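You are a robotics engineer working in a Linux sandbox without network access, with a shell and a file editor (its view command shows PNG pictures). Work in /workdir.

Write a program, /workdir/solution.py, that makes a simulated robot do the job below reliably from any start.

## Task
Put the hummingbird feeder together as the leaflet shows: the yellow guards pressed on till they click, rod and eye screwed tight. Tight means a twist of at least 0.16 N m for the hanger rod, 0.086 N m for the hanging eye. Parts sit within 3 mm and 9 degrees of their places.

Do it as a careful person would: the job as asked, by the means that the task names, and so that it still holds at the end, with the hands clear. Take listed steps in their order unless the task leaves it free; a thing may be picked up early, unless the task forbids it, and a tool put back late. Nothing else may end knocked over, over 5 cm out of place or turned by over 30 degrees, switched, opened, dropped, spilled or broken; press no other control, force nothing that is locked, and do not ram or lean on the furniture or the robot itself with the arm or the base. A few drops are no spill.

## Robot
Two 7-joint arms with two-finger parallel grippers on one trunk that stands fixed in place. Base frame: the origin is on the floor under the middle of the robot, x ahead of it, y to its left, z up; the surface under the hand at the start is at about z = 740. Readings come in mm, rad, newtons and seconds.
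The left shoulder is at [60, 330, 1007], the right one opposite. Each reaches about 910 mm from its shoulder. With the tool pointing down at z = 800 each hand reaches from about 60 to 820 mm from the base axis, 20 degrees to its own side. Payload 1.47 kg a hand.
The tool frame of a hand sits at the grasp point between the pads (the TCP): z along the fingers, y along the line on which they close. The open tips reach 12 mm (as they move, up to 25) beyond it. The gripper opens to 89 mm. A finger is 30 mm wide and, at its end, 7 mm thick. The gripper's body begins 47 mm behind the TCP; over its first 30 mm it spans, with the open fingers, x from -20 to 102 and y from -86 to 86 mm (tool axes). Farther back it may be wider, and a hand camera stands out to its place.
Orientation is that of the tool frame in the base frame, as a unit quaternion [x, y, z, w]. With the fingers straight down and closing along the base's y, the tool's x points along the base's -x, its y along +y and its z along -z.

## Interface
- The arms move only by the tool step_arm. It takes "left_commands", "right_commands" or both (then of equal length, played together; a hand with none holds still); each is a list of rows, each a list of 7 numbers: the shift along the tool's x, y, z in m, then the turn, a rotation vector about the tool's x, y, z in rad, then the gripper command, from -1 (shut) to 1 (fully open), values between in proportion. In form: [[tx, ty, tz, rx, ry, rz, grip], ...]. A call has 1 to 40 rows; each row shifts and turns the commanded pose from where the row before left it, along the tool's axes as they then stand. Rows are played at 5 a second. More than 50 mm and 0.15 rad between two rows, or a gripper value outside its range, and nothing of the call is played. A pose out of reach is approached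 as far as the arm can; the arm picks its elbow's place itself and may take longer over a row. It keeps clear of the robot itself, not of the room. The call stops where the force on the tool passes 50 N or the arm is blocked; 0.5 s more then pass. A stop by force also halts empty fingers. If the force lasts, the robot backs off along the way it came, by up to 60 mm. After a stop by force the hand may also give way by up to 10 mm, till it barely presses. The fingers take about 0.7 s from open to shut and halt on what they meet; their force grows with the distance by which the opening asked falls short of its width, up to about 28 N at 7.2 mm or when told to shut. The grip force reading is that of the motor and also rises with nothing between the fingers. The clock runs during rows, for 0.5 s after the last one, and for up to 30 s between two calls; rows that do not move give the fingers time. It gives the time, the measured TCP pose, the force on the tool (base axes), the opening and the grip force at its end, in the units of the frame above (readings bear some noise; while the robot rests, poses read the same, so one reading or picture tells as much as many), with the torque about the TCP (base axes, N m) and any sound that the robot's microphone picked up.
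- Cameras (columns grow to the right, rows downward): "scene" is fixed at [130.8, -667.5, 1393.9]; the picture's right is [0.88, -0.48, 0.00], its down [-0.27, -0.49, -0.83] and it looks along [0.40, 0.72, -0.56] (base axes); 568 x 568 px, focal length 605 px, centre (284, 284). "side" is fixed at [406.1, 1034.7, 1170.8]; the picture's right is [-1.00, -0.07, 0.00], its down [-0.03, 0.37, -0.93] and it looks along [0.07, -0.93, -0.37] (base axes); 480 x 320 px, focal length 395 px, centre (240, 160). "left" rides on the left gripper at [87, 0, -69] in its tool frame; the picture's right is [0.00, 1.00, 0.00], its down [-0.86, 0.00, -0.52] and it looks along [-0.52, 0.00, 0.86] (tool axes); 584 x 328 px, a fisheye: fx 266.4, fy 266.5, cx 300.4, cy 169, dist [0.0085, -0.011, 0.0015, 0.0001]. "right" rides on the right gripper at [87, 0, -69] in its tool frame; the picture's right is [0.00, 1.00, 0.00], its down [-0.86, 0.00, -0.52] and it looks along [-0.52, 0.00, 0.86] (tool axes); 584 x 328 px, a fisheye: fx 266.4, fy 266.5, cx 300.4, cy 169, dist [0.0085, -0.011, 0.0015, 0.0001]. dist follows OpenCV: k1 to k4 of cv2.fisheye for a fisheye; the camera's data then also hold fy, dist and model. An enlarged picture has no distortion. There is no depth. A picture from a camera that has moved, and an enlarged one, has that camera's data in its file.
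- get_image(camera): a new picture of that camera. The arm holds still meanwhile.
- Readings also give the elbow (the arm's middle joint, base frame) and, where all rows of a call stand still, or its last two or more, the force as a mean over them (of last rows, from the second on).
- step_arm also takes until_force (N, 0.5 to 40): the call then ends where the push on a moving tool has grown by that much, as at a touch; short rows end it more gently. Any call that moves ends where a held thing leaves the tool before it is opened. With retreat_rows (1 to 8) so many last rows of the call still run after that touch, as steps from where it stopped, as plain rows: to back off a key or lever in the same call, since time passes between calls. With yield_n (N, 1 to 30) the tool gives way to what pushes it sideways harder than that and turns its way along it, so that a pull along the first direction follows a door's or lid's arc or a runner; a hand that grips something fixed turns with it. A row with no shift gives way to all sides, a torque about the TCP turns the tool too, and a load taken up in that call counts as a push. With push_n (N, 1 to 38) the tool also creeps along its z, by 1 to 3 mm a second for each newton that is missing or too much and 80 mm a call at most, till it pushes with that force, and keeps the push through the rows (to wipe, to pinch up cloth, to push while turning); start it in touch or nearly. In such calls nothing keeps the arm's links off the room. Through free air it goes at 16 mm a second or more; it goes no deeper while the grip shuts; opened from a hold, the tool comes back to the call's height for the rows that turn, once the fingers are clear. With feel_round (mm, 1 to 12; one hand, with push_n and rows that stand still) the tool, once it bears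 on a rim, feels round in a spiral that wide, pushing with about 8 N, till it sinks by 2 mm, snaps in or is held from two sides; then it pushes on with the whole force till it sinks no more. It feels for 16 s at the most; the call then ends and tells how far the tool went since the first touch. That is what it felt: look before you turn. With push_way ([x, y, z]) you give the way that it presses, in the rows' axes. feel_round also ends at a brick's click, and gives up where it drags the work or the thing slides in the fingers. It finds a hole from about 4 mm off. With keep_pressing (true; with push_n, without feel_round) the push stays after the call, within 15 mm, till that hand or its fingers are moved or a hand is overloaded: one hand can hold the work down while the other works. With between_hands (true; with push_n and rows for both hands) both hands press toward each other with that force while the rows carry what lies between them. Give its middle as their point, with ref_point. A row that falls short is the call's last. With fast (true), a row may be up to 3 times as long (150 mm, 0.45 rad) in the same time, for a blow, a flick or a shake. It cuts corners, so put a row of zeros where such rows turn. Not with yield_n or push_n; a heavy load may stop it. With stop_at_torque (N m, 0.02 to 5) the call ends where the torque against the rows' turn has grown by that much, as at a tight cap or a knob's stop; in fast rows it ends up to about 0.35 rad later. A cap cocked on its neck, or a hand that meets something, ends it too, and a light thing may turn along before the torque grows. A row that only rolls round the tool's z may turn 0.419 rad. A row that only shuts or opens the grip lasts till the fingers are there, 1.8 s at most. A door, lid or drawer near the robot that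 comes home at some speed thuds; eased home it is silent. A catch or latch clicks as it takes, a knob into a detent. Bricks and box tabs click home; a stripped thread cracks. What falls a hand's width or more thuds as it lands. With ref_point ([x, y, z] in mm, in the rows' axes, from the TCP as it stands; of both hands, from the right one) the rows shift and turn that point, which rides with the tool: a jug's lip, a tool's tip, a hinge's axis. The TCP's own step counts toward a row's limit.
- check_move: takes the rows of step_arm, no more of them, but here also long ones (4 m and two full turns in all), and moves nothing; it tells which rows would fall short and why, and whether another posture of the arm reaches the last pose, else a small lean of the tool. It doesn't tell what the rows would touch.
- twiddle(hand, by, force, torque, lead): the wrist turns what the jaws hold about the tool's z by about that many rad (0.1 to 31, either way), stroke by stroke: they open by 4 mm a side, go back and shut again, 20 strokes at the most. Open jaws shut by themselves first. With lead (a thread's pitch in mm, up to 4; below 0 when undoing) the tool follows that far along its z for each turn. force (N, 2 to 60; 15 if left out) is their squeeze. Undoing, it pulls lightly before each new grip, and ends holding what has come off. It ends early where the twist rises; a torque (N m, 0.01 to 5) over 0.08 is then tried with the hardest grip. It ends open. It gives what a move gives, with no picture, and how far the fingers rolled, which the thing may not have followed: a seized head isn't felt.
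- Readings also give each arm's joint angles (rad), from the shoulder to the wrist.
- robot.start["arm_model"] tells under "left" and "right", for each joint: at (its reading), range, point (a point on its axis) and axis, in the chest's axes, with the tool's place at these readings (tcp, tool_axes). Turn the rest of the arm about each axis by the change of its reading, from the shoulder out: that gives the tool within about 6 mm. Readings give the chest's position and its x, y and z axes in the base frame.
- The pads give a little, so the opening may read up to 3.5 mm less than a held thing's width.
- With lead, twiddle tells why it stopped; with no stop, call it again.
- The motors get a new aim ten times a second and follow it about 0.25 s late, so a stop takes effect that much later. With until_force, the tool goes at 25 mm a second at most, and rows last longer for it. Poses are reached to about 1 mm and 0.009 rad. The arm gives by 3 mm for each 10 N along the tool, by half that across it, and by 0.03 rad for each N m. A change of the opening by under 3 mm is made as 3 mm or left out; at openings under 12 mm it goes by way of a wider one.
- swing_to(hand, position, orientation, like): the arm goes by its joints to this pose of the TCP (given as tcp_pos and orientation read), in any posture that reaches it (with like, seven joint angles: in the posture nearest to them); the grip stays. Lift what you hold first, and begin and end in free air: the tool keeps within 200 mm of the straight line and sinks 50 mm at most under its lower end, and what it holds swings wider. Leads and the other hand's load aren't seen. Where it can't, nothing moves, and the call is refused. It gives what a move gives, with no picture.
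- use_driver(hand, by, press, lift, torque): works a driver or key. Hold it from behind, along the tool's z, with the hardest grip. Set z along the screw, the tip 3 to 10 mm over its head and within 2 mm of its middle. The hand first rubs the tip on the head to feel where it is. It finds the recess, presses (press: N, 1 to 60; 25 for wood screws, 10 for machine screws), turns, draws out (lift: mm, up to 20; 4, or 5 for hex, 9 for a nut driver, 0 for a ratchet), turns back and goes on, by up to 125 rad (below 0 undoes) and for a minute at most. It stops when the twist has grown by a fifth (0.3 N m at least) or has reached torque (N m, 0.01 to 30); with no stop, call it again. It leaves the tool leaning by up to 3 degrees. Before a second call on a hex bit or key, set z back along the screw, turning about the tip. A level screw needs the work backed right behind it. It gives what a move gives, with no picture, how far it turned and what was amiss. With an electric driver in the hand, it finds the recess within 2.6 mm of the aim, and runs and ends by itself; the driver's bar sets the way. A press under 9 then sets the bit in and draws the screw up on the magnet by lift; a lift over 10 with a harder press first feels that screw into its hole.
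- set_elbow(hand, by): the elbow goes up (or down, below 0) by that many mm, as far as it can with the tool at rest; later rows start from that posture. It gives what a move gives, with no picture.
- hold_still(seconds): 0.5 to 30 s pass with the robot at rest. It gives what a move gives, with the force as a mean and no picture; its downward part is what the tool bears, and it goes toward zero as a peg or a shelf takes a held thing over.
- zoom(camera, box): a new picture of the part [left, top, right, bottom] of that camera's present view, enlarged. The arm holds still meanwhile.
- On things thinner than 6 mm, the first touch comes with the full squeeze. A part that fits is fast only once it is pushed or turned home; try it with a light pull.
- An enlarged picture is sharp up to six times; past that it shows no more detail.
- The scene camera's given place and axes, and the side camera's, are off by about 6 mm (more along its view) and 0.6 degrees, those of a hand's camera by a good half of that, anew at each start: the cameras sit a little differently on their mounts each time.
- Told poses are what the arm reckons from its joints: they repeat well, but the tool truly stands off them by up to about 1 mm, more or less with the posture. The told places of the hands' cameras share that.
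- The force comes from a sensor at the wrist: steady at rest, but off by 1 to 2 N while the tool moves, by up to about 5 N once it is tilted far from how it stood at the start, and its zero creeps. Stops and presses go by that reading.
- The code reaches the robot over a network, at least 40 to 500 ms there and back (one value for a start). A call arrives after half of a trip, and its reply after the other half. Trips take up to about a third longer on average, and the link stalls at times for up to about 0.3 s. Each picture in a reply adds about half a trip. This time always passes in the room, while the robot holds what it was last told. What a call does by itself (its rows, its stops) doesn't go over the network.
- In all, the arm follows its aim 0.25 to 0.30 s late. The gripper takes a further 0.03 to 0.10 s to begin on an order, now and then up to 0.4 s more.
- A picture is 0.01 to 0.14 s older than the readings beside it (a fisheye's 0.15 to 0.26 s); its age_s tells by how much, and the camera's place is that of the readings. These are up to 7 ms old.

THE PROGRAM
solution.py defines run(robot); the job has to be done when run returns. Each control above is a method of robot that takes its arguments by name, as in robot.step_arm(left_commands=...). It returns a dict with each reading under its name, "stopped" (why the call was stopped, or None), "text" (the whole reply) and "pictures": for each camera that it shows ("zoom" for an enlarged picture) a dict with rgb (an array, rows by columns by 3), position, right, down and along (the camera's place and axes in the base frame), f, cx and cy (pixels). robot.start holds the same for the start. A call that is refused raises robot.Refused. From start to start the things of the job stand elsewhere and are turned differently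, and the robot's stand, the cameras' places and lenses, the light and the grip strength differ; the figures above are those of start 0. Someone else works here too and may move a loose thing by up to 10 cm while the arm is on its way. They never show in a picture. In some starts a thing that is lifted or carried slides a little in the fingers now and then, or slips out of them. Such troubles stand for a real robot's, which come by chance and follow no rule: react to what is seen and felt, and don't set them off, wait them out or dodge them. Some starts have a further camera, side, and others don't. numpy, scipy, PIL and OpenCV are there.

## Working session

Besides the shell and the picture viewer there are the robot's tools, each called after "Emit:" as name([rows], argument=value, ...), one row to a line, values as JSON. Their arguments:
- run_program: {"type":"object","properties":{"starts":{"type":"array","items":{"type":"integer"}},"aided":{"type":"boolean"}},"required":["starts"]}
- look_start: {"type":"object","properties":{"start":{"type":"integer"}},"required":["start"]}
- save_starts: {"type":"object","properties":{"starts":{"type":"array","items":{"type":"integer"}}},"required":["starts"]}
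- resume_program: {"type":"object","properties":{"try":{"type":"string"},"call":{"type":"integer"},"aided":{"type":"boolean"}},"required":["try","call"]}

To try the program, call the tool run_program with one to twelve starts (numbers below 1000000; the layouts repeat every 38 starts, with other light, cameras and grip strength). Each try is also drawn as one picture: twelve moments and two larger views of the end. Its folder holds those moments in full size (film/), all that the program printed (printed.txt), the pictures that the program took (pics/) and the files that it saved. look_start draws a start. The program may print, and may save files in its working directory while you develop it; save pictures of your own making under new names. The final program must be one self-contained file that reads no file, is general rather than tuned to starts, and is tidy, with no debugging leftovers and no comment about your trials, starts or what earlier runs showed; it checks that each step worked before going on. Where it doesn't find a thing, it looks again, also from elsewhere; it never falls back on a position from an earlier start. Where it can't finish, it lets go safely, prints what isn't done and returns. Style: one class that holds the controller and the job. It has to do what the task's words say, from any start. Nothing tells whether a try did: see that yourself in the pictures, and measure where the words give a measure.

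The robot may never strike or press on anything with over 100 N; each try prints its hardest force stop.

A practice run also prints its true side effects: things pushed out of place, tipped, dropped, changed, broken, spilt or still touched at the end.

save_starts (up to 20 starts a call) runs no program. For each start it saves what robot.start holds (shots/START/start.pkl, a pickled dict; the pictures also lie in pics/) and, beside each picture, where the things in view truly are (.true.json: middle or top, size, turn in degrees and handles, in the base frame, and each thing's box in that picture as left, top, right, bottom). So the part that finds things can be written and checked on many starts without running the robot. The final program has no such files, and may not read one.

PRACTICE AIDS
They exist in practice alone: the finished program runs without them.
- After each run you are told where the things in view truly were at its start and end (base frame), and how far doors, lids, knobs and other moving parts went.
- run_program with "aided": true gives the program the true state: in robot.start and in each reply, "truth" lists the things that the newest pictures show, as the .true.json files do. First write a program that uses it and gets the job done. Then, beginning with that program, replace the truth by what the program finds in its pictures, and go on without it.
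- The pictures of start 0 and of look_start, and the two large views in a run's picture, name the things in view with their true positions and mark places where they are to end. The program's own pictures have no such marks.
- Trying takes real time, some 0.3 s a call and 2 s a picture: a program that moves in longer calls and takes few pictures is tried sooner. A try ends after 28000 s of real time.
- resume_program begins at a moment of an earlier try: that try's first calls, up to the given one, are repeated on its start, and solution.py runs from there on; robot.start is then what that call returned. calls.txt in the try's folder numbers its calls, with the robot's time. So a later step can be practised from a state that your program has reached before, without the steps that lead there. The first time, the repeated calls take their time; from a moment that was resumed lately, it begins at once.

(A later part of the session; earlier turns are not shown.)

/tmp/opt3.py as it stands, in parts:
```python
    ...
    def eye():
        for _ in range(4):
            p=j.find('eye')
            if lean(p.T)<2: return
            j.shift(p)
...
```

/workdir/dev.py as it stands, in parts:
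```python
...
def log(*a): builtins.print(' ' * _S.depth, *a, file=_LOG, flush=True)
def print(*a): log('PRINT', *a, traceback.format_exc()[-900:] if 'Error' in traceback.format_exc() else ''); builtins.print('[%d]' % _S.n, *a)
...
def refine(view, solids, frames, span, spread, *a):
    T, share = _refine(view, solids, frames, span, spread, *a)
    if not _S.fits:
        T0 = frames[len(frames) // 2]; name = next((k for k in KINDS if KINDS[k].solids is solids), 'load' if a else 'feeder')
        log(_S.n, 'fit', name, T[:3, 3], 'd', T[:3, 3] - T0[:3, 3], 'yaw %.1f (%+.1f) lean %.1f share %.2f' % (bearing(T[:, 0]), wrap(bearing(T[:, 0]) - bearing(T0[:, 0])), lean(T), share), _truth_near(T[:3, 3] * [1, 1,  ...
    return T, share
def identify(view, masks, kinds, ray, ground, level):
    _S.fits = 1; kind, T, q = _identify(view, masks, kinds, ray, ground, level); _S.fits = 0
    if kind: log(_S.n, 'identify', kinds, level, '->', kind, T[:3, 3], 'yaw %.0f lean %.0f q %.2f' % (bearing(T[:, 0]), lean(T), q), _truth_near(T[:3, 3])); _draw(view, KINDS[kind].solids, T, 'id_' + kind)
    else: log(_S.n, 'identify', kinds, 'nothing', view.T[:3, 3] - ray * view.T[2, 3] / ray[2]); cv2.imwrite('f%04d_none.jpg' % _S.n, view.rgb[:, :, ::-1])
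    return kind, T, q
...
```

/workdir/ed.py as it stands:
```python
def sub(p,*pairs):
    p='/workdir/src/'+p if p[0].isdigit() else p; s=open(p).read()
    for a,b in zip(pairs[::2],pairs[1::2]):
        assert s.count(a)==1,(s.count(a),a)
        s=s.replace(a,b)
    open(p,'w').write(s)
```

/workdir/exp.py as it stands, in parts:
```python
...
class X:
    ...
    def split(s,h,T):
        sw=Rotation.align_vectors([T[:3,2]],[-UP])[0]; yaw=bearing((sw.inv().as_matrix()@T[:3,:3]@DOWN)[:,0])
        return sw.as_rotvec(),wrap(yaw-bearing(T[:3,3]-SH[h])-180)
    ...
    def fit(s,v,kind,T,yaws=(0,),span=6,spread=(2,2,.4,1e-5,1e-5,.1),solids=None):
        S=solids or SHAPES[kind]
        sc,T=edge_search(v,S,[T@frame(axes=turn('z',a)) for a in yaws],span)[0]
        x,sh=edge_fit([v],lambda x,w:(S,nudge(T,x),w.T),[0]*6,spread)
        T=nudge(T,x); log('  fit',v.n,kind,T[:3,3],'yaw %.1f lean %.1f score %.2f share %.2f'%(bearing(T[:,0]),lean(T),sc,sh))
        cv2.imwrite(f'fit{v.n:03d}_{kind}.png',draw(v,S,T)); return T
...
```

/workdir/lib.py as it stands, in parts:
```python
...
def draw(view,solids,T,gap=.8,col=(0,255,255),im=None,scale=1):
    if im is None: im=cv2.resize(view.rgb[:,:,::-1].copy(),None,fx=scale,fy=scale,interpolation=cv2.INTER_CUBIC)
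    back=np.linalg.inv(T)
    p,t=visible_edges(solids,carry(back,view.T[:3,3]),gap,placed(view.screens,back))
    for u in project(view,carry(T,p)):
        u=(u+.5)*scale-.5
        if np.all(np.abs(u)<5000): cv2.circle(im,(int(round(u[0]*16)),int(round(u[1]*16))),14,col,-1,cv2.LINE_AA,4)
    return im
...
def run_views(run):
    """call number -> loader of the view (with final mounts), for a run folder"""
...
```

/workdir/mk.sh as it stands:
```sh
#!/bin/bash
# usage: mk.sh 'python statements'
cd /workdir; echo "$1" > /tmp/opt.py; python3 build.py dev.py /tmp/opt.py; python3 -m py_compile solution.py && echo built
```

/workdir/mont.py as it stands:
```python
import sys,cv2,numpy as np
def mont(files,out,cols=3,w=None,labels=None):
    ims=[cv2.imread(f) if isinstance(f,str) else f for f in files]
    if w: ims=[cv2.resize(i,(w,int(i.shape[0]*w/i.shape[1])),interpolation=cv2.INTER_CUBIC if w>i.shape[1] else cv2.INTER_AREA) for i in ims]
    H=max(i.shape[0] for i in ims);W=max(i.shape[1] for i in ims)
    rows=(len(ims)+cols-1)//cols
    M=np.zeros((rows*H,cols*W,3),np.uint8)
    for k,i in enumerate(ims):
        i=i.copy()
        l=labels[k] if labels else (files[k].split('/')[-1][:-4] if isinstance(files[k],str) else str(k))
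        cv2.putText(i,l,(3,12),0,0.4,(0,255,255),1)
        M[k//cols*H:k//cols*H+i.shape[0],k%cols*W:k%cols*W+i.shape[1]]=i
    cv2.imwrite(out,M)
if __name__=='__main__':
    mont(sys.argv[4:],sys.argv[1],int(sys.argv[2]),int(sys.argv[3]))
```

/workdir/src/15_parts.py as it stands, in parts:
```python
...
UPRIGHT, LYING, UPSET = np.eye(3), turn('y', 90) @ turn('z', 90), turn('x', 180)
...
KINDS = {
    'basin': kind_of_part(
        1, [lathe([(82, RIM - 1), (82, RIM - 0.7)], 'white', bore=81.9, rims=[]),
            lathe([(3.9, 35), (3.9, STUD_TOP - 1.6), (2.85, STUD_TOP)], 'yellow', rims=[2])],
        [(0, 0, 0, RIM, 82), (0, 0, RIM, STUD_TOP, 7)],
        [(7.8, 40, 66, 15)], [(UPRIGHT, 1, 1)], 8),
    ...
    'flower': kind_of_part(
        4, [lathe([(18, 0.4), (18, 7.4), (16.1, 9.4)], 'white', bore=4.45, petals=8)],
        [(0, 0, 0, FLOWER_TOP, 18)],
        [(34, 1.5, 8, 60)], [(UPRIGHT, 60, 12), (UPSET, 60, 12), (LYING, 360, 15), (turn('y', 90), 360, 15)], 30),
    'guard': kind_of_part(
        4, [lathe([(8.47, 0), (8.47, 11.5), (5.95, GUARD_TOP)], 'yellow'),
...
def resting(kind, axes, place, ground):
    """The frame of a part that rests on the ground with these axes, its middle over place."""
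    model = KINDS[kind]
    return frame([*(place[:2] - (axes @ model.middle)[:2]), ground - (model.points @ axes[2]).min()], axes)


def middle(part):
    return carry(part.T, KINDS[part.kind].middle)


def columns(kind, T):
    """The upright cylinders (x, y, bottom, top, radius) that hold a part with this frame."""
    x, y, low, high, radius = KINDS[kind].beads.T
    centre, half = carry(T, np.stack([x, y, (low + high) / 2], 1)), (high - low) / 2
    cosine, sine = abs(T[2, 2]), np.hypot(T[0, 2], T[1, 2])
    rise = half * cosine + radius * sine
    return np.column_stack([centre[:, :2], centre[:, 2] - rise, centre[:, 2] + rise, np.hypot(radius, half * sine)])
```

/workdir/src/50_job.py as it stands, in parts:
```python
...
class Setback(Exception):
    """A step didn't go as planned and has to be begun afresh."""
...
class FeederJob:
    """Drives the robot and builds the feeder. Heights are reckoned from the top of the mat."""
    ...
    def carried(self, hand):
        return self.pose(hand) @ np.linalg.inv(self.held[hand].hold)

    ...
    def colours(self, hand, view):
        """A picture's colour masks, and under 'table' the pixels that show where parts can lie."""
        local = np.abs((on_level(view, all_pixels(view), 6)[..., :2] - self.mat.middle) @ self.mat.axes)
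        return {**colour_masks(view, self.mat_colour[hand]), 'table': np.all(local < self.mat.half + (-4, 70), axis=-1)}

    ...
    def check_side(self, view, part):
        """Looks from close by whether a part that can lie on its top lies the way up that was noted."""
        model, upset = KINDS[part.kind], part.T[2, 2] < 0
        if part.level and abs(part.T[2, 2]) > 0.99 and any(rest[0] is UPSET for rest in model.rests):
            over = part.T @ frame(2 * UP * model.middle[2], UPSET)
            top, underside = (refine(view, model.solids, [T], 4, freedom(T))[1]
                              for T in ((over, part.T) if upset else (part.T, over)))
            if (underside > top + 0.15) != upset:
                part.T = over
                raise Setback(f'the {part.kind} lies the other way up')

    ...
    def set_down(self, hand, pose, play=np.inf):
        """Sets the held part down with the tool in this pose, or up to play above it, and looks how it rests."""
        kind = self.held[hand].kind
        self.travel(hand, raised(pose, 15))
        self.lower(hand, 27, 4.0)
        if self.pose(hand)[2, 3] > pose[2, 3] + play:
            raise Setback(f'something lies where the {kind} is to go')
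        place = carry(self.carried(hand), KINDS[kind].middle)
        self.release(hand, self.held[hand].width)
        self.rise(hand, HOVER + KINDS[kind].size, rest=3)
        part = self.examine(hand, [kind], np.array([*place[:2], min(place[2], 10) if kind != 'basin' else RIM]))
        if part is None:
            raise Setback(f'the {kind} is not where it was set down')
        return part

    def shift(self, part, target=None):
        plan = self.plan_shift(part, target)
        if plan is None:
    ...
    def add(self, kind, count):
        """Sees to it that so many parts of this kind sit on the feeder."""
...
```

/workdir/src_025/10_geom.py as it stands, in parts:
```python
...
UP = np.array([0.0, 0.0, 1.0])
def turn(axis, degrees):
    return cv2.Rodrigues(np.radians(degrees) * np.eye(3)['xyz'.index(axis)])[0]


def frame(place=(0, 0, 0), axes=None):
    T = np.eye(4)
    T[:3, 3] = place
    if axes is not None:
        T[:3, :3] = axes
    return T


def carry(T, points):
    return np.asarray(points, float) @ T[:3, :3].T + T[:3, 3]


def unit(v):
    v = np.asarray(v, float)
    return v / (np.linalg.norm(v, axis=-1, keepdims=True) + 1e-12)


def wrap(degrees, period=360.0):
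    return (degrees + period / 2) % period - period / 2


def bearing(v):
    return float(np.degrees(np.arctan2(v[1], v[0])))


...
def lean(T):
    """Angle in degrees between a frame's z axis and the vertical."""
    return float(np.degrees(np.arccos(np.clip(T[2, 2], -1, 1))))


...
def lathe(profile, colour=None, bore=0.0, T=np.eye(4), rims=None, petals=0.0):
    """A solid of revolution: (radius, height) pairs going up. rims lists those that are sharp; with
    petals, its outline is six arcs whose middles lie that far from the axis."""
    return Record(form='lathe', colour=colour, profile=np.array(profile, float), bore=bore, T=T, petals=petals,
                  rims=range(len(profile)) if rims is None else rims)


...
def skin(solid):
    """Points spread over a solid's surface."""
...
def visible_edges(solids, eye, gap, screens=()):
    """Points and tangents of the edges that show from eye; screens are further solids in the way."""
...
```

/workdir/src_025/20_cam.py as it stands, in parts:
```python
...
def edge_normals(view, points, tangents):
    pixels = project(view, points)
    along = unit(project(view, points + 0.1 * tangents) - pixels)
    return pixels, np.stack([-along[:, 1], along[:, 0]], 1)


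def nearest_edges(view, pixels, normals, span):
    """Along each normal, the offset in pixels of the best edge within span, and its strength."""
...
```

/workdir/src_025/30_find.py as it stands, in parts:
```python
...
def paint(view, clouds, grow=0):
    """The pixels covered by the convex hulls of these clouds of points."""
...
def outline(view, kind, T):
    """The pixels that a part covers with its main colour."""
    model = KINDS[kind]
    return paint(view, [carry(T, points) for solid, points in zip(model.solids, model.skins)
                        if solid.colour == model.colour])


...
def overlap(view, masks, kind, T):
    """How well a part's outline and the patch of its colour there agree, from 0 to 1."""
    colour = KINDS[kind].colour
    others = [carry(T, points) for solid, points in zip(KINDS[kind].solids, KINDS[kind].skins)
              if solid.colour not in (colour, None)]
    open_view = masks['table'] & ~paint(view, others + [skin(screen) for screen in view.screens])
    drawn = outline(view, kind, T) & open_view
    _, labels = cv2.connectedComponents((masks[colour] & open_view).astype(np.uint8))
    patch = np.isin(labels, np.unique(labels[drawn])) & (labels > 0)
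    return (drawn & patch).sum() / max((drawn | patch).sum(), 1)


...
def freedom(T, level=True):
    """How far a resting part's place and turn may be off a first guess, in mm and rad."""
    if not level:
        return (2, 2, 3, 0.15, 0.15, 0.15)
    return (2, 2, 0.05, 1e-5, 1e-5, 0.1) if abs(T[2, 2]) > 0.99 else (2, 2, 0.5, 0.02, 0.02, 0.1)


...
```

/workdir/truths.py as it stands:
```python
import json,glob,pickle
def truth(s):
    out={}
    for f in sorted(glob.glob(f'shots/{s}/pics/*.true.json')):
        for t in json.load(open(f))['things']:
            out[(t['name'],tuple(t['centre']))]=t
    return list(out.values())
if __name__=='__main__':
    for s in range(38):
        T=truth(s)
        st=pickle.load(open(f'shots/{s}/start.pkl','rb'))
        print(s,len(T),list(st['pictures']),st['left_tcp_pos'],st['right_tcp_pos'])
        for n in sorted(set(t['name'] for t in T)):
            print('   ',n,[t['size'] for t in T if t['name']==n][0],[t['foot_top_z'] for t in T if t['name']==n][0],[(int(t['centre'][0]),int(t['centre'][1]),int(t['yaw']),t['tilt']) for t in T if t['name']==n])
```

View /workdir/v/a.png

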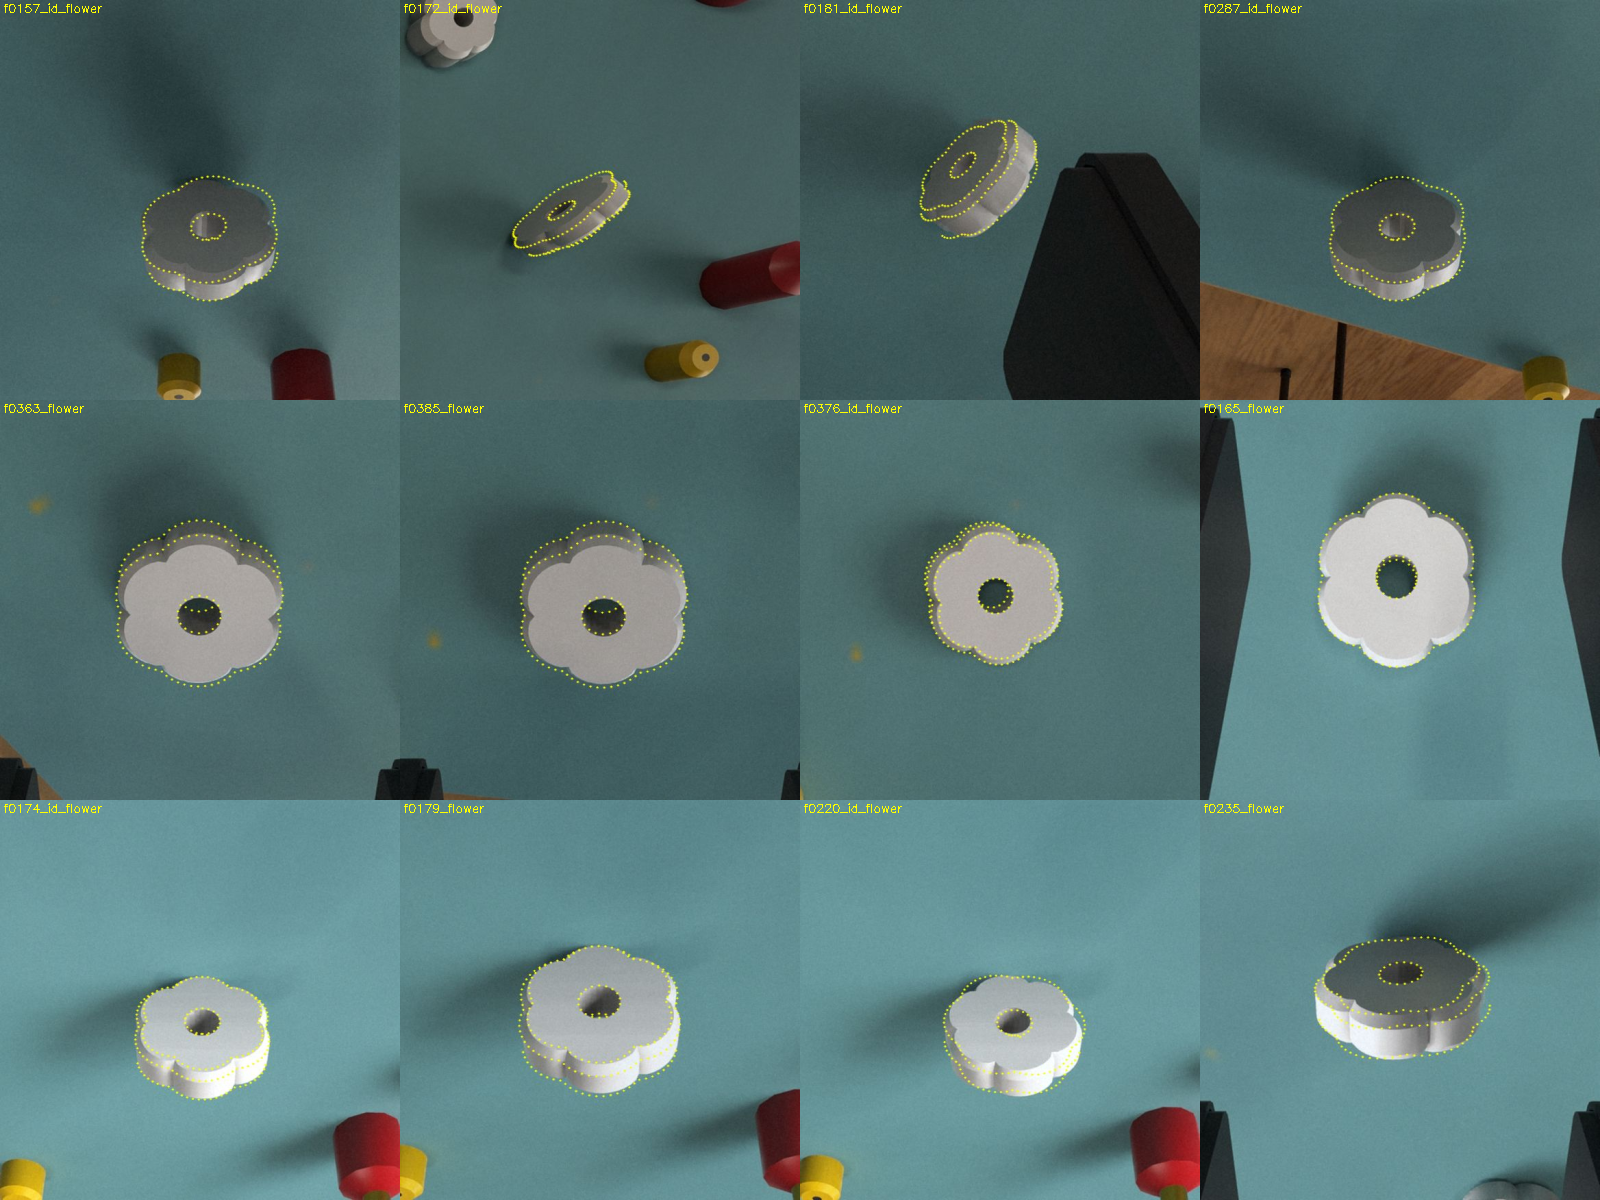

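```bash
cd /workdir; cat > /tmp/f3.py <<'E'
from lib import *
import lib
def fit(run,calls,P,yaw,x0,names):
    get=run_views(run); views=[get(n,'right') for n in calls]
    def solids(x): return [lathe([(x[6]-1.9,0),(x[6],x[5]),(x[6],x[4]),(x[3],x[7])],'white',bore=4.45,petals=x[8],rims=[1,2,3])]
    x=np.array([*P,yaw,*x0],float)
    # alternate: pose by edge_fit, shape by direct search
    def score(x):
        tot=0;n=0
        for v in views:
            T=frame([x[0],x[1],0],turn('z',x[2])); back=np.linalg.inv(T)
            p,t=visible_edges(solids(x),carry(back,v.T[:3,3]),0.5,[])
            px,nm=edge_normals(v,carry(T,p),t@T[:3,:3].T); sc=v.f/np.linalg.norm(v.T[:3,3]-T[:3,3])
            off,st=nearest_edges(v,px,nm,max(2,0.7*sc))
            tot+=(np.exp(-(off/sc/0.25)**2)*np.clip(st/0.05,0,1)).sum(); n+=len(p)
        return tot/n
    from scipy.optimize import minimize
    r=minimize(lambda d:-score(x+d*[1,1,3,1,1,1,.5,1,1]),np.zeros(9),method='Powell',options=dict(maxfev=1500,xtol=.02,ftol=1e-3),bounds=[(-.9,.9)]*9)
    x=x+r.x*[1,1,3,1,1,1,.5,1,1]; print(run,calls,'xy',x[:3].round(2),'rface %.2f zch %.2f zlow %.2f R %.2f H %.2f pet %.2f'%tuple(x[3:]),'score %.2f'%-r.fun)
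    for n,v in zip(calls,views): cv2.imwrite('v/t%d.png'%n,draw(v,solids(x),frame([x[0],x[1],0],turn('z',x[2])),gap=1.5,scale=1)); names.append('v/t%d.png'%n)
N=[]
fit('027_start132',[149,156,165],(514.6,-307.2),35.7,[17,8.6,2.2,18,9.8,8],N)
fit('027_start132',[188,191],(516,-305.4),38,[17,8.6,2.2,18,9.8,8],N)
fit('027_start125',[358,363],(512.3,-265.6),-3.5,[17,8.6,2.2,18,9.8,8],N)
fit('027_start125',[372,376,385],(512.3,-266.2),7,[17,8.6,2.2,18,9.8,8],N)
fit('027_start125',[148],(647.5,-463.8),30.7,[16.1,7.5,1,18,9.6,8],N)
fit('027_start132',[244],(513.5,-397.9),25,[16.1,7.5,1,18,9.6,8],N)
os.system('python3 mont.py v/a.png 4 400 '+' '.join(N))
E
time PYTHONPATH=$PYTHONPATH:/workdir python3 /tmp/f3.py
```

```text
027_start132 [149, 156, 165] xy [ 514.05 -306.86   35.4 ] rface 16.89 zch 8.13 zlow 2.98 R 17.67 H 8.93 pet 8.06 score 0.36
027_start132 [188, 191] xy [ 516.13 -305.61   37.28] rface 16.78 zch 8.01 zlow 1.91 R 17.89 H 9.25 pet 7.52 score 0.31
027_start125 [358, 363] xy [ 512.77 -265.45   -4.09] rface 17.74 zch 7.74 zlow 2.58 R 18.16 H 9.17 pet 7.57 score 0.36
027_start125 [372, 376, 385] xy [ 511.84 -265.55    7.73] rface 17.10 zch 8.41 zlow 1.44 R 18.44 H 9.59 pet 7.26 score 0.29
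027_start125 [148] xy [ 647.22 -464.02   29.31] rface 16.33 zch 7.74 zlow 1.87 R 17.95 H 9.12 pet 7.78 score 0.35
027_start132 [244] xy [ 513.59 -397.87   26.18] rface 16.22 zch 6.92 zlow 1.25 R 18.04 H 8.88 pet 7.96 score 0.27
real	0m14.181s
user	0m14.270s
sys	0m0.124s
```

View /workdir/v/a.png

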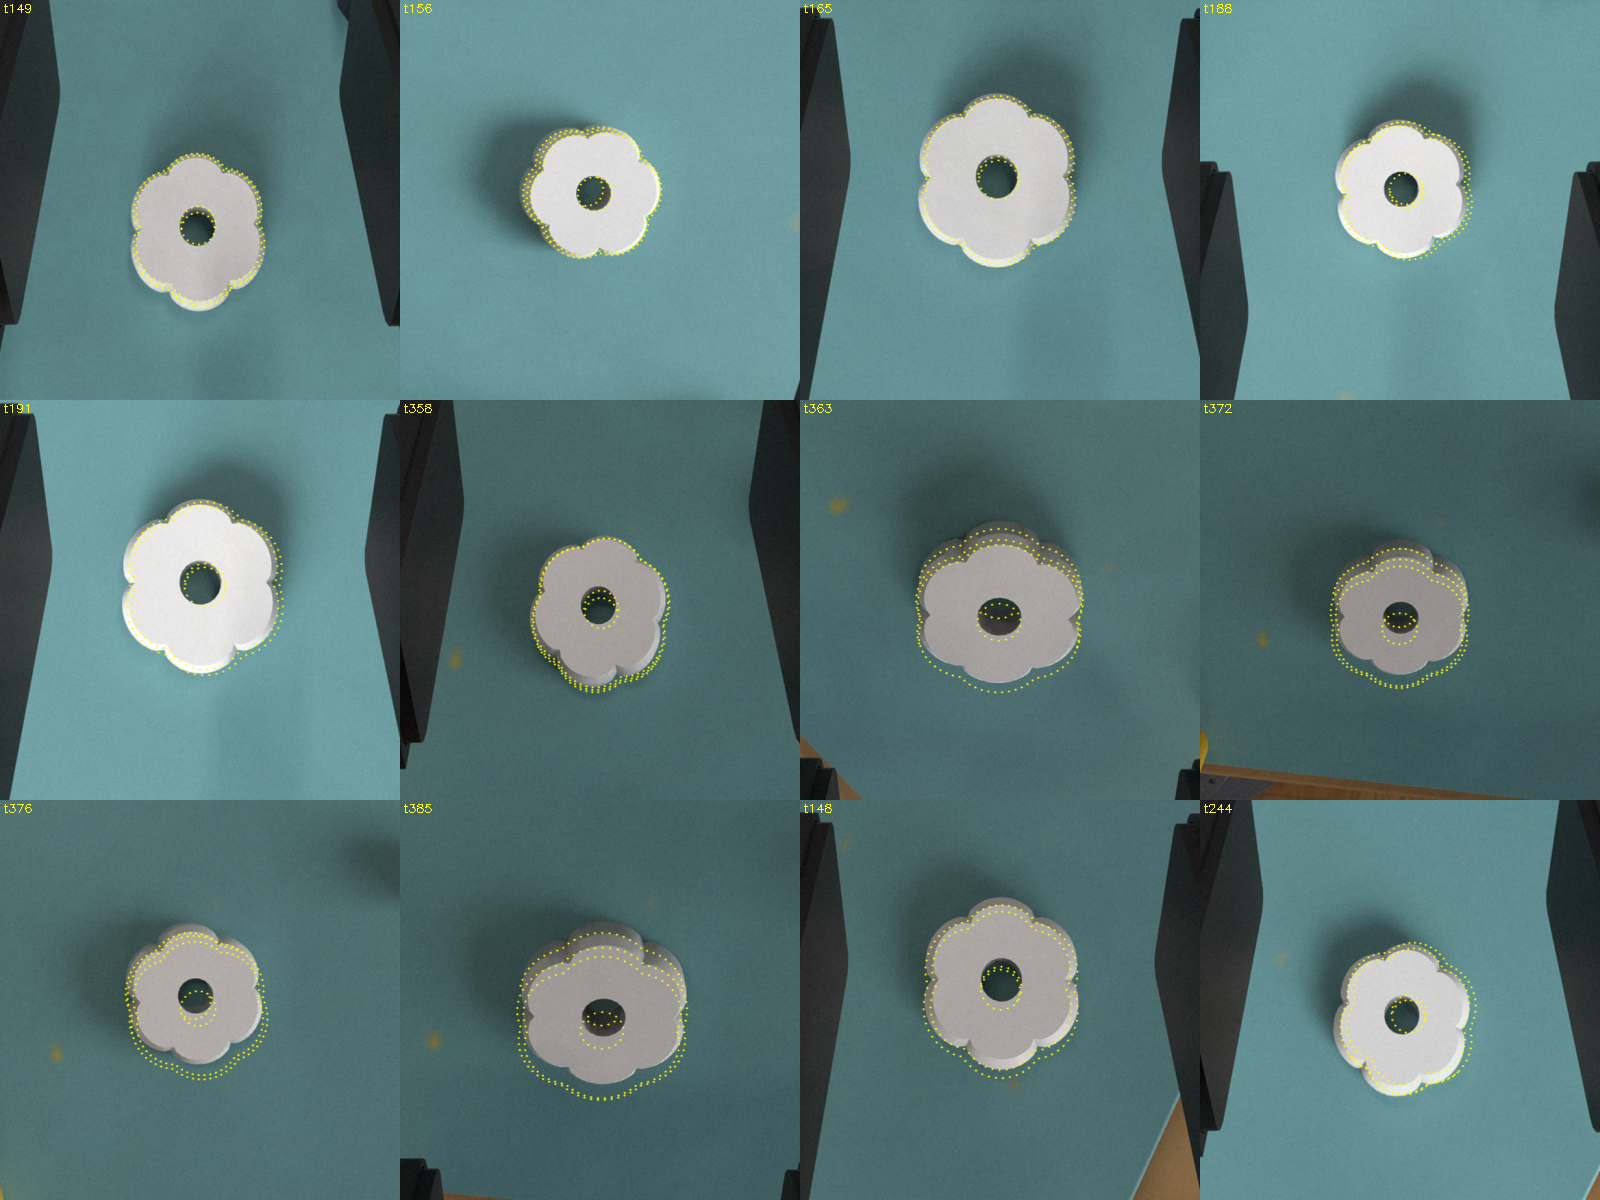

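```bash
cd /workdir; cat > /tmp/f4.py <<'E'
from lib import *
from multiprocessing import Pool
V=[]
for run,n,P,yaw in [('027_start132',165,(514.6,-307.2),35.7),('027_start132',191,(516,-305.4),38),('027_start132',156,(514.6,-307.2),35.7),('027_start125',363,(512.3,-265.6),-3.5),('027_start125',385,(512.3,-266.2),7),('027_start125',358,(512.3,-265.6),-3.5)]:
    V.append((run_views(run)(n,'right'),P,yaw))
def one(a):
    rf,c,H,low=a
    S=[lathe([(16.1,H-9.4),(18,low),(18,H-c),(rf,H)],'white',bore=4.45,petals=8)]
    return a,[refine(v,S,[frame([*P,0],turn('z',yaw))],5,freedom(np.eye(4)))[1] for v,P,yaw in V]
R=Pool(2).map(one,list(itertools.product((16.4,16.7,17,17.3),(0.8,1.2,1.6),(9.4,9.9),(2,2.5))))
for a,s in sorted(R,key=lambda r:-np.mean(r[1]))[:10]: print(a,np.round(s,2),np.mean(s).round(3))
E
time PYTHONPATH=$PYTHONPATH:/workdir python3 /tmp/f4.py
```

```text
(16.7, 1.6, 9.4, 2) [0.94 0.89 0.85 0.87 0.85 0.82] 0.872
(16.7, 1.6, 9.4, 2.5) [0.94 0.89 0.87 0.86 0.84 0.81] 0.868
(16.7, 1.6, 9.9, 2) [0.92 0.84 0.87 0.89 0.85 0.79] 0.859
(16.4, 1.6, 9.9, 2.5) [0.81 0.88 0.84 0.89 0.89 0.81] 0.854
(16.4, 1.6, 9.9, 2) [0.81 0.88 0.84 0.89 0.89 0.82] 0.854
(16.7, 1.6, 9.9, 2.5) [0.92 0.84 0.85 0.87 0.83 0.79] 0.85
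(16.7, 1.2, 9.4, 2) [0.94 0.88 0.85 0.83 0.78 0.79] 0.844
(16.7, 1.2, 9.4, 2.5) [0.94 0.88 0.86 0.75 0.75 0.79] 0.828
(16.4, 1.6, 9.4, 2.5) [0.77 0.81 0.82 0.84 0.86 0.78] 0.815
(16.7, 1.2, 9.9, 2) [0.91 0.85 0.85 0.75 0.74 0.77] 0.813
real	0m3.254s
user	0m6.021s
sys	0m0.095s
```

```bash
cd /workdir; cat > /tmp/f5.py <<'E'
from lib import *
from multiprocessing import Pool
MODELS={'old':[(18,.4),(18,7.4),(16.1,9.4)],'a':[(16.7,0),(18,.9),(18,7.4),(16.1,9.4)],'b':[(16.7,0),(18,1.3),(18,7.4),(16.1,9.4)]}
def one(run):
    out=[]
    try: get=run_views(run)
    except Exception as e: return out
    L=open('/workdir/runs/%s/log.txt'%run).read().split('\n'); inpick=False; seen=set()
    for i,l in enumerate(L):
        if 'REFUSED' in l: break
        if '> pick' in l: inpick=True
        elif '> put_on' in l or '> set_down' in l or '====' in l or 'Setback' in l: inpick=False
        m=re.match(r' *(\d+) fit (flower) \[([^\]]*)\].* yaw ([-\d.]+) .*lean ([\d.]+) share ([\d.]+) flower .*? t(\d+) ',l)
        if m and inpick and (float(m[5])<1 or float(m[5])>179) and m[1] not in seen and int(m[7]) in (0,180):
            n=int(m[1]); P=np.array(m[3].split(),float)*[1,1,0]; seen.add(m[1])
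            v=get(n); r={}
            for k,prof in MODELS.items():
                S=[lathe(prof,'white',bore=4.45,petals=8,rims=None if k=='old' else [0,1,2,3])]
                T,s=refine(v,S,[frame(P,turn('z',float(m[4])+y)) for y in range(-12,13,4)],10,freedom(np.eye(4)))
                T2,s2=refine(v,S,[T@frame(UP*9.4,UPSET)],4,freedom(np.eye(4)))
                r[k]=(s,s2,*( (T[:2,3]-P[:2])@np.array([unit(P[:2]-v.T[:2,3]),unit(P[:2]-v.T[:2,3])[::-1]*[1,-1]]).T))
            out.append((run,n,int(m[7]),r))
    return out
runs=[os.path.basename(d) for d in sorted(glob.glob('/workdir/runs/02[257]_start*'))]
R=sum(Pool(2).map(one,runs),[])
for k in MODELS:
    A=np.array([r[3][k] for r in R if r[2]==0]); print(k,len(A),'top',np.percentile(A[:,0],[0,10,50]).round(2),'diff',np.percentile(A[:,1]-A[:,0],[50,90,98,100]).round(2),'shift',np.median(A[:,2:]-np.array([r[3]['old'][2:] for r in R if r[2]==0]),axis=0).round(2))
    print('   upset',[tuple(np.round(r[3][k][:2],2).tolist()) for r in R if r[2]==180])
E
time PYTHONPATH=$PYTHONPATH:/workdir python3 /tmp/f5.py
```

```text
old 103 top [0.78 0.83 0.88] diff [-0.19 -0.1   0.    0.04] shift [0. 0.]
   upset [(0.57, 0.54), (0.53, 0.57), (0.57, 0.92), (0.55, 0.88), (0.54, 0.89)]
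a 103 top [0.85 0.89 0.93] diff [-0.3  -0.25 -0.23 -0.22] shift [ 0.01 -0.  ]
   upset [(0.66, 0.75), (0.64, 0.71), (0.57, 0.93), (0.55, 0.86), (0.54, 0.86)]
b 103 top [0.85 0.9  0.93] diff [-0.26 -0.22 -0.2  -0.17] shift [-0.02 -0.  ]
   upset [(0.65, 0.82), (0.65, 0.8), (0.57, 0.94), (0.55, 0.89), (0.54, 0.88)]
real	0m11.977s
user	0m22.075s
sys	0m0.618s
```

```bash
cd /workdir; cat > /tmp/e2.py <<'E'
from ed import sub
sub('15_parts.py','[lathe([(18, 0.4), (18, 7.4), (16.1, 9.4)]','[lathe([(16.7, 0), (18, 1.3), (18, 7.4), (16.1, 9.4)]')
sub('50_job.py','top + 0.15','top + 0.07')
E
PYTHONPATH=$PYTHONPATH:/workdir python3 /tmp/e2.py; cat > /tmp/f6.py <<'E'
import lib
from lib import *
from multiprocessing import Pool
def mk(w):
    def overlap(view, masks, kind, T):
        colour = KINDS[kind].colour
        open_view = masks['table'] & ~paint(view, [skin(screen) for screen in view.screens])
        drawn = outline(view, kind, T) & open_view
        _, labels = cv2.connectedComponents((masks[colour] & open_view).astype(np.uint8))
        patch = np.isin(labels, np.unique(labels[drawn])) & (labels > 0)
        return (drawn & patch).sum() / max(patch.sum() + w * (drawn & ~patch).sum(), 1)
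    return overlap
def one(run):
    out=[]
    get=run_views(run); st=pickle.load(open(sorted(glob.glob('/workdir/runs/'+run+'/state*.pkl'))[-1],'rb'))[1]
    J=FeederJob.__new__(FeederJob); vars(J).update(st); seen=set(); step=0; h=None
    for l in open('/workdir/runs/%s/log.txt'%run):
        if 'REFUSED' in l: break
        m=re.match(r' *==== step (\d+)',l)
        if m: step=int(m[1])
        m=re.match(r' *(\d+) ([LR]) t',l)
        if m: h='left' if m[2]=='L' else 'right'
        m=re.search(r'> scan (\w+)',l)
        if m: h=m[1]
        m=re.match(r" *(\d+) identify \['flower'\] True -> flower \[([^\]]*)\].*? q ([\d.]+) (?:flower \[(.*?)\] y.*? t(\d+) )?",l)
        if m and step>=6 and m[1] not in seen:
            seen.add(m[1]); v=get(int(m[1]),h); P=np.array(m[2].split(),float); P[2]=8; r=[]
            for w in (1,.25):
                lib.overlap=mk(w); k,T,q=identify(v,J.colours(h,v),['flower'],unit(P-v.T[:3,3]),[(0,UPRIGHT)],True)
                r+=[round(lean(T)/90)*90 if k else -1,round(q,2)]
            out.append((run,int(m[1]),int(m[5]) if m[5] else -1,float(m[3]),*r))
    return out
runs=[os.path.basename(d) for d in sorted(glob.glob('/workdir/runs/02[57]_start*'))]
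R=sum(Pool(2).map(one,runs),[])
import collections
for t in sorted({r[2] for r in R}):
    A=np.array([r[3:] for r in R if r[2]==t]); print('true',t,len(A),'was q',np.percentile(A[:,0],[0,10,50]).round(2))
    for i in (1,3): print('    ',dict(collections.Counter(A[:,i].tolist())),'q',np.percentile(A[:,i+1],[0,10,50,100]).round(2),'under .3:',(A[:,i+1]<.3).sum())
E
time PYTHONPATH=$PYTHONPATH:/workdir timeout 560 python3 /tmp/f6.py
```

```text
true 0 62 was q [0.38 0.61 0.72]
     {0.0: 62} q [0.44 0.68 0.8  0.85] under .3: 0
     {0.0: 62} q [0.51 0.78 0.86 0.91] under .3: 0
true 90 29 was q [0.08 0.14 0.24]
     {90.0: 29} q [0.08 0.14 0.23 0.7 ] under .3: 23
     {90.0: 29} q [0.13 0.17 0.26 0.73] under .3: 20
true 180 8 was q [0.49 0.49 0.56]
     {180.0: 7, 0.0: 1} q [0.56 0.6  0.64 0.7 ] under .3: 0
     {180.0: 7, 0.0: 1} q [0.62 0.64 0.7  0.75] under .3: 0
real	0m35.757s
user	0m40.956s
sys	0m1.479s
```

```bash
cd /workdir; cat > /tmp/f7.py <<'E'
import lib
from lib import *
exec(open('/tmp/f6.py').read().split('def one')[0])
from multiprocessing import Pool
D=[]
for run in ('027_start125','027_start132'):
    get=run_views(run); st=pickle.load(open(sorted(glob.glob('/workdir/runs/'+run+'/state*.pkl'))[-1],'rb'))[1]
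    J=FeederJob.__new__(FeederJob); vars(J).update(st); h=None
    for l in open('/workdir/runs/%s/log.txt'%run):
        m=re.match(r' *(\d+) ([LR]) t',l)
        if m: h='left' if m[2]=='L' else 'right'
        m=re.search(r'> scan (\w+)',l)
        if m: h=m[1]
        m=re.match(r" *(\d+) identify \['flower'\] True -> flower \[([^\]]*)\].*? q ([\d.]+) flower \[(.*?)\] y(.*?) t90 ",l)
        if m:
            v=get(int(m[1]),h); P=np.array([*map(float,m[4].split(',')),17]); D.append((run[-3:],int(m[1]),v,J.colours(h,v),P,float(m[5])))
def one(a):
    run,n,v,masks,P,y=D[a]; S=KINDS['flower'].solids; r=[]
    for phases,sp in (((0,30),(2,2,.5,.02,.02,.1)),((0,15,30,45),(2,2,1.5,.1,.1,.1))):
        best=(0,0,0)
        for ph in phases:
            fr=[resting('flower',turn('z',yaw)@turn('y',90)@turn('z',ph),P,0) for yaw in range(0,360,15)]
            T,s=refine(v,S,fr,12,sp)
            if s>best[0]: best=(s,T,ph)
        s,T,ph=best; r+=[round(s,2),ph,round(T[2,3],1),round(lean(T)),round(wrap(bearing(T[:,2])-y)),round(mk(1)(v,masks,'flower',T),2),round(mk(.25)(v,masks,'flower',T),2)]
    cv2.imwrite('v/u%02d.png'%a,draw(v,S,T,gap=1.5))
    return run,n,r
for r in Pool(2).map(one,range(len(D))): print(r[0],r[1],*r[2][:7],'|',*r[2][7:])
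os.system('python3 mont.py v/a.png 5 320 '+' '.join('v/u%02d.png'%a for a in range(0,30,2) if a<len(D)))
E
time PYTHONPATH=$PYTHONPATH:/workdir timeout 560 python3 /tmp/f7.py
```

```text
125 157 0.52 0 18.0 90 95 0.6 0.86 | 0.78 15 17.6 91 88 0.61 0.86
125 164 0.29 0 18.0 90 97 0.62 0.72 | 0.29 0 18.0 90 97 0.62 0.72
125 172 0.37 30 16.9 90 84 0.77 0.84 | 0.5 0 18.1 90 92 0.89 0.97
125 177 0.35 0 18.0 90 -97 0.79 0.83 | 0.35 45 17.7 90 -97 0.72 0.78
125 181 0.35 0 18.0 90 96 0.75 0.9 | 0.51 15 17.6 90 88 0.76 0.91
125 197 0.43 0 18.0 90 -93 0.92 0.96 | 0.59 45 17.8 89 -88 0.95 0.98
125 219 0.53 0 18.0 90 93 0.22 0.35 | 0.89 15 17.3 91 90 0.22 0.35
125 228 0.45 30 16.9 90 92 0.89 0.92 | 0.63 45 17.8 91 -90 0.97 0.98
125 229 0.27 0 18.0 90 97 0.63 0.73 | 0.28 0 18.0 90 97 0.63 0.73
125 236 0.37 0 18.0 90 83 0.4 0.42 | 0.35 0 17.9 91 83 0.4 0.42
125 244 0.34 0 18.0 90 -97 0.73 0.8 | 0.41 30 16.9 92 82 0.7 0.75
125 248 0.35 30 16.9 90 85 0.77 0.9 | 0.42 15 17.7 90 87 0.79 0.92
125 264 0.47 0 18.0 90 -93 0.95 0.97 | 0.59 45 17.8 89 -88 0.95 0.98
125 277 0.37 0 18.0 90 83 0.68 0.77 | 0.36 30 16.8 90 83 0.73 0.8
125 287 0.61 0 18.0 90 -89 0.42 0.75 | 0.86 0 17.7 91 -90 0.43 0.75
125 293 0.31 0 18.0 90 97 0.61 0.71 | 0.3 0 18.0 90 97 0.61 0.72
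125 294 0.38 30 16.9 90 -88 0.91 0.92 | 0.55 15 17.6 91 -89 0.92 0.94
125 300 0.49 0 18.0 90 -89 0.9 0.96 | 0.69 0 18.0 90 -90 0.91 0.96
125 304 0.32 30 16.9 90 84 0.42 0.44 | 0.34 45 17.7 90 85 0.44 0.46
125 310 0.31 30 16.9 90 83 0.75 0.8 | 0.4 30 16.8 92 83 0.72 0.75
125 315 0.36 30 16.9 90 85 0.77 0.9 | 0.56 15 17.7 90 88 0.8 0.92
125 331 0.49 0 18.0 90 -93 0.95 0.97 | 0.61 45 17.8 89 -88 0.95 0.98
125 336 0.34 30 16.9 90 -95 0.86 0.88 | 0.34 30 16.9 89 -95 0.88 0.9
125 347 0.47 0 18.0 90 -87 0.56 0.57 | 0.49 0 17.7 90 -87 0.56 0.57
125 362 0.65 30 16.9 90 89 0.88 0.93 | 0.72 15 17.4 90 89 0.88 0.94
132 137 0.87 0 18.1 90 -90 0.94 0.98 | 0.86 0 18.2 90 -90 0.94 0.98
132 174 0.64 0 18.0 90 -90 0.93 0.97 | 0.64 0 18.3 92 -91 0.94 0.98
132 220 0.37 0 18.0 90 -92 0.9 0.96 | 0.71 15 17.7 89 88 0.93 0.98
132 226 0.45 30 16.9 90 -91 0.87 0.93 | 0.58 15 17.7 90 -91 0.83 0.89
real	0m13.292s
user	0m21.706s
sys	0m0.477s
```

View /workdir/v/a.png

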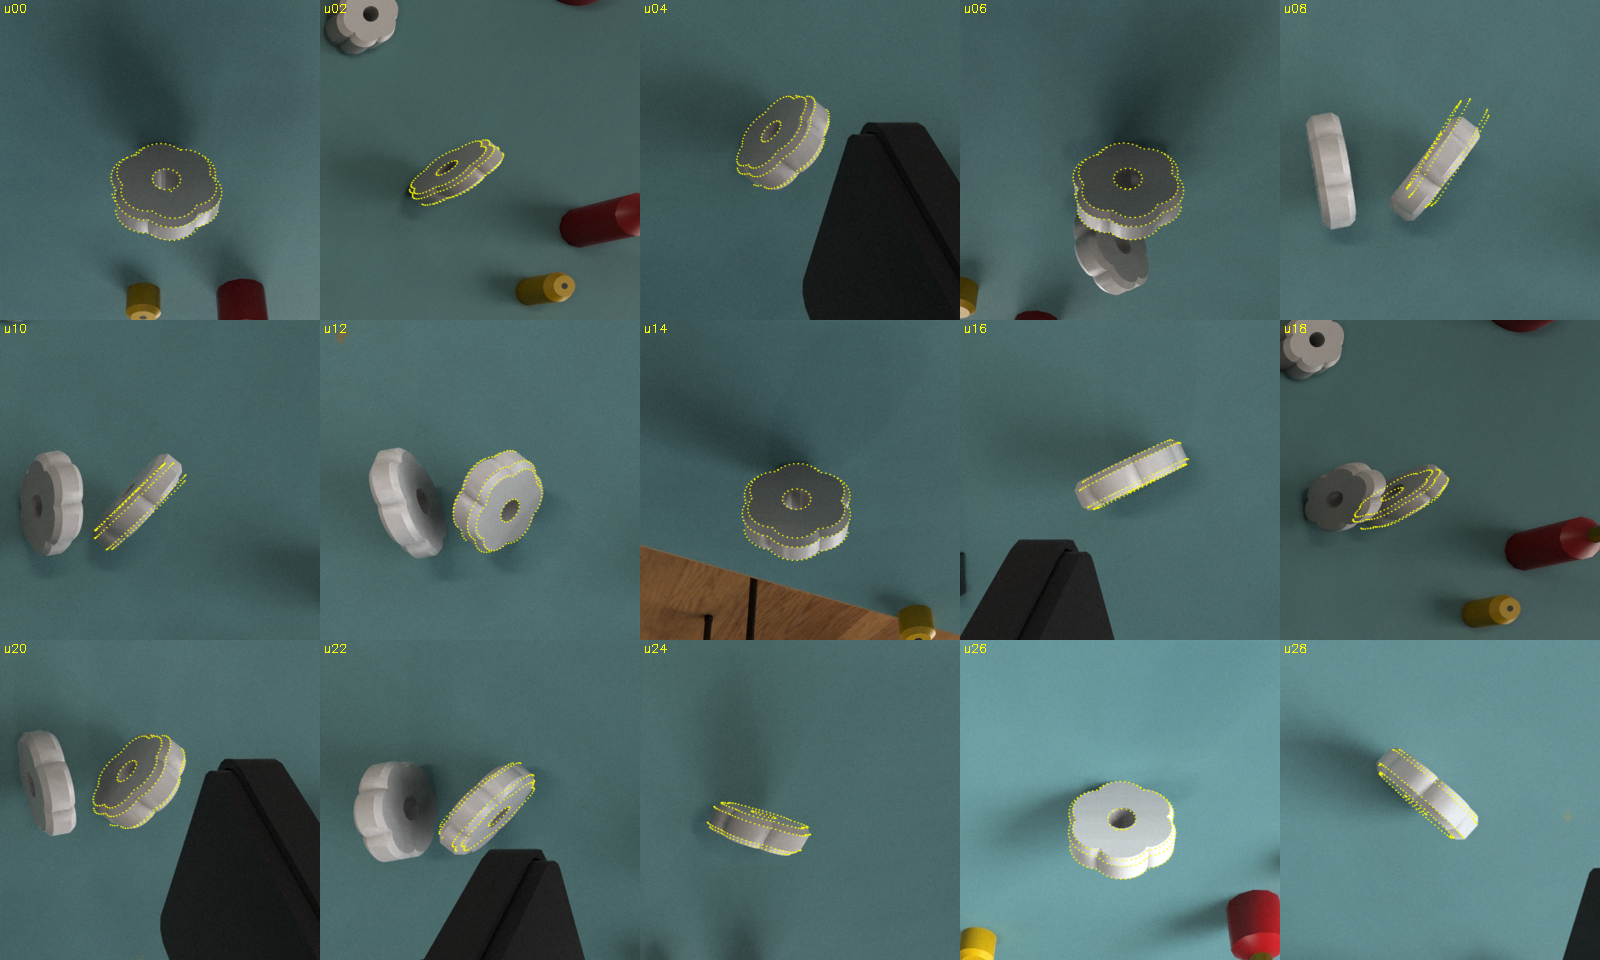

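```bash
cd /workdir; cat > /tmp/e3.py <<'E'
from ed import sub
sub('15_parts.py','''        [(34, 1.5, 8, 60)], [(UPRIGHT, 60, 12), (UPSET, 60, 12), (LYING, 360, 15), (turn('y', 90), 360, 15)], 30),''',
'''        [(34, 1.5, 8, 60)],
        [(UPRIGHT, 60, 12), (UPSET, 60, 12)] + [(LYING @ turn('z', roll), 360, 10) for roll in (30, 15, 45, 0)], 30),''',
'''def columns(kind, T):''','''def turned_over(part):
    """The frame of a part that takes up the same place with its top and underside changed round."""
    return part.T @ frame(2 * UP * KINDS[part.kind].middle[2], UPSET)


def columns(kind, T):''')
sub('30_find.py','''    return (drawn & patch).sum() / max((drawn | patch).sum(), 1)
''','''    weight = 0.3 if kind == 'flower' else 1.0       # a flower's shaded side doesn't look white
    return (drawn & patch).sum() / max(patch.sum() + weight * (drawn & ~patch).sum(), 1)
''')
sub('50_job.py','''            over = part.T @ frame(2 * UP * model.middle[2], UPSET)
            top, underside = (refine(view, model.solids, [T], 4, freedom(T))[1]
                              for T in ((over, part.T) if upset else (part.T, over)))
            if (underside > top + 0.07) != upset:
                part.T = over
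''','''            frames = sorted([part.T, turned_over(part)], key=lean)
            top, underside = (refine(view, model.solids, [T], 4, freedom(T))[1] for T in frames)
            if (underside > top + 0.07) != upset:
                part.T = turned_over(part)
''',
'''        place = carry(self.carried(hand), KINDS[kind].middle)
''','''        place, axis = carry(self.carried(hand), KINDS[kind].middle), self.carried(hand)[:3, 2]
''',
'''            raise Setback(f'the {kind} is not where it was set down')
        return part
''','''            raise Setback(f'the {kind} is not where it was set down')
        if part.T[:3, 2] @ axis < -0.9:     # top and underside can look much alike
            part.T = turned_over(part)
        return part
''')
E
PYTHONPATH=$PYTHONPATH:/workdir python3 /tmp/e3.py; sed -i 's/for w in (1,.25):/for w in (.3,):/; s/for i in (1,3)/for i in (1,)/' /tmp/f6.py; time PYTHONPATH=$PYTHONPATH:/workdir timeout 560 python3 /tmp/f6.py; grep -n "def lean" -A3 src/10_geom.py; grep -h "identify \['flower'\]" runs/02[257]*/log.txt | grep -v "flower \[[0-9.]*, " | sed 's/.* q //' | sort | uniq -c | sort -k2 | tail -8
```

```text
true 0 62 was q [0.38 0.61 0.72]
     {0.0: 62} q [0.51 0.77 0.86 0.9 ] under .3: 0
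true 90 29 was q [0.08 0.14 0.24]
     {90.0: 29} q [0.11 0.29 0.44 0.73] under .3: 3
true 180 8 was q [0.49 0.49 0.56]
     {180.0: 7, 0.0: 1} q [0.61 0.64 0.68 0.74] under .3: 0
43:def lean(T):
44-    """Angle in degrees between a frame's z axis and the vertical."""
45-    return float(np.degrees(np.arccos(np.clip(T[2, 2], -1, 1))))
46-
     11 0.00 
      1 0.00 basin [552.0, 5.0] y95.0 t7 z[-6. 85.]
      6 0.01 
      4 0.01 basin [552.0, 5.0] y95.0 t7 z[-6. 85.]
      6 0.02 
      3 0.03 
      5 0.04 
      2 0.05 
real	0m32.958s
user	0m35.710s
sys	0m0.939s
```

```bash
cd /workdir; (timeout 500 python3 mock.py 24 27 30 31 2>&1 | tail -8 | cut -c1-200); awk 'length>120{print FILENAME": "FNR}' src/*.py; cp -r src src_028; ./mk.sh 'STOP=99;LIMIT=9000'
```

```text
The feeder is put together.
24 mat [ 341. -551.] [773. 325.] site [551. -31.] t828 n419 p124 cpu9 reach606 leaf14 basin(0>0 c2) tight11 eye(54>-18 c16) 
The feeder is put together.
27 mat [ 392. -368.] [817. 508.] site [502. -78.] t890 n445 p130 cpu14 reach634 leaf9 basin(0>0 c3) guard(15>15 c10) guard(15>15 c8) tight12 eye(0>0 c5) eye(-30>42 c17) 
The feeder is put together.
30 mat [ 395. -507.] [822. 375.] site [545.   3.] t892 n452 p130 cpu13 reach633 leaf4 flower(0>0 c7) perch(0>0 c7) basin(0>0 c2) guard(15>15 c10) tight11 eye(54>-18 c16) 
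The feeder is put together.
31 mat [ 297. -525.] [724. 347.] site [567.  -5.] t856 n428 p126 cpu10 reach624 leaf4 basin(0>0 c2) flower(-15>-15 c15) tight11 eye(54>-18 c16) 
built
```

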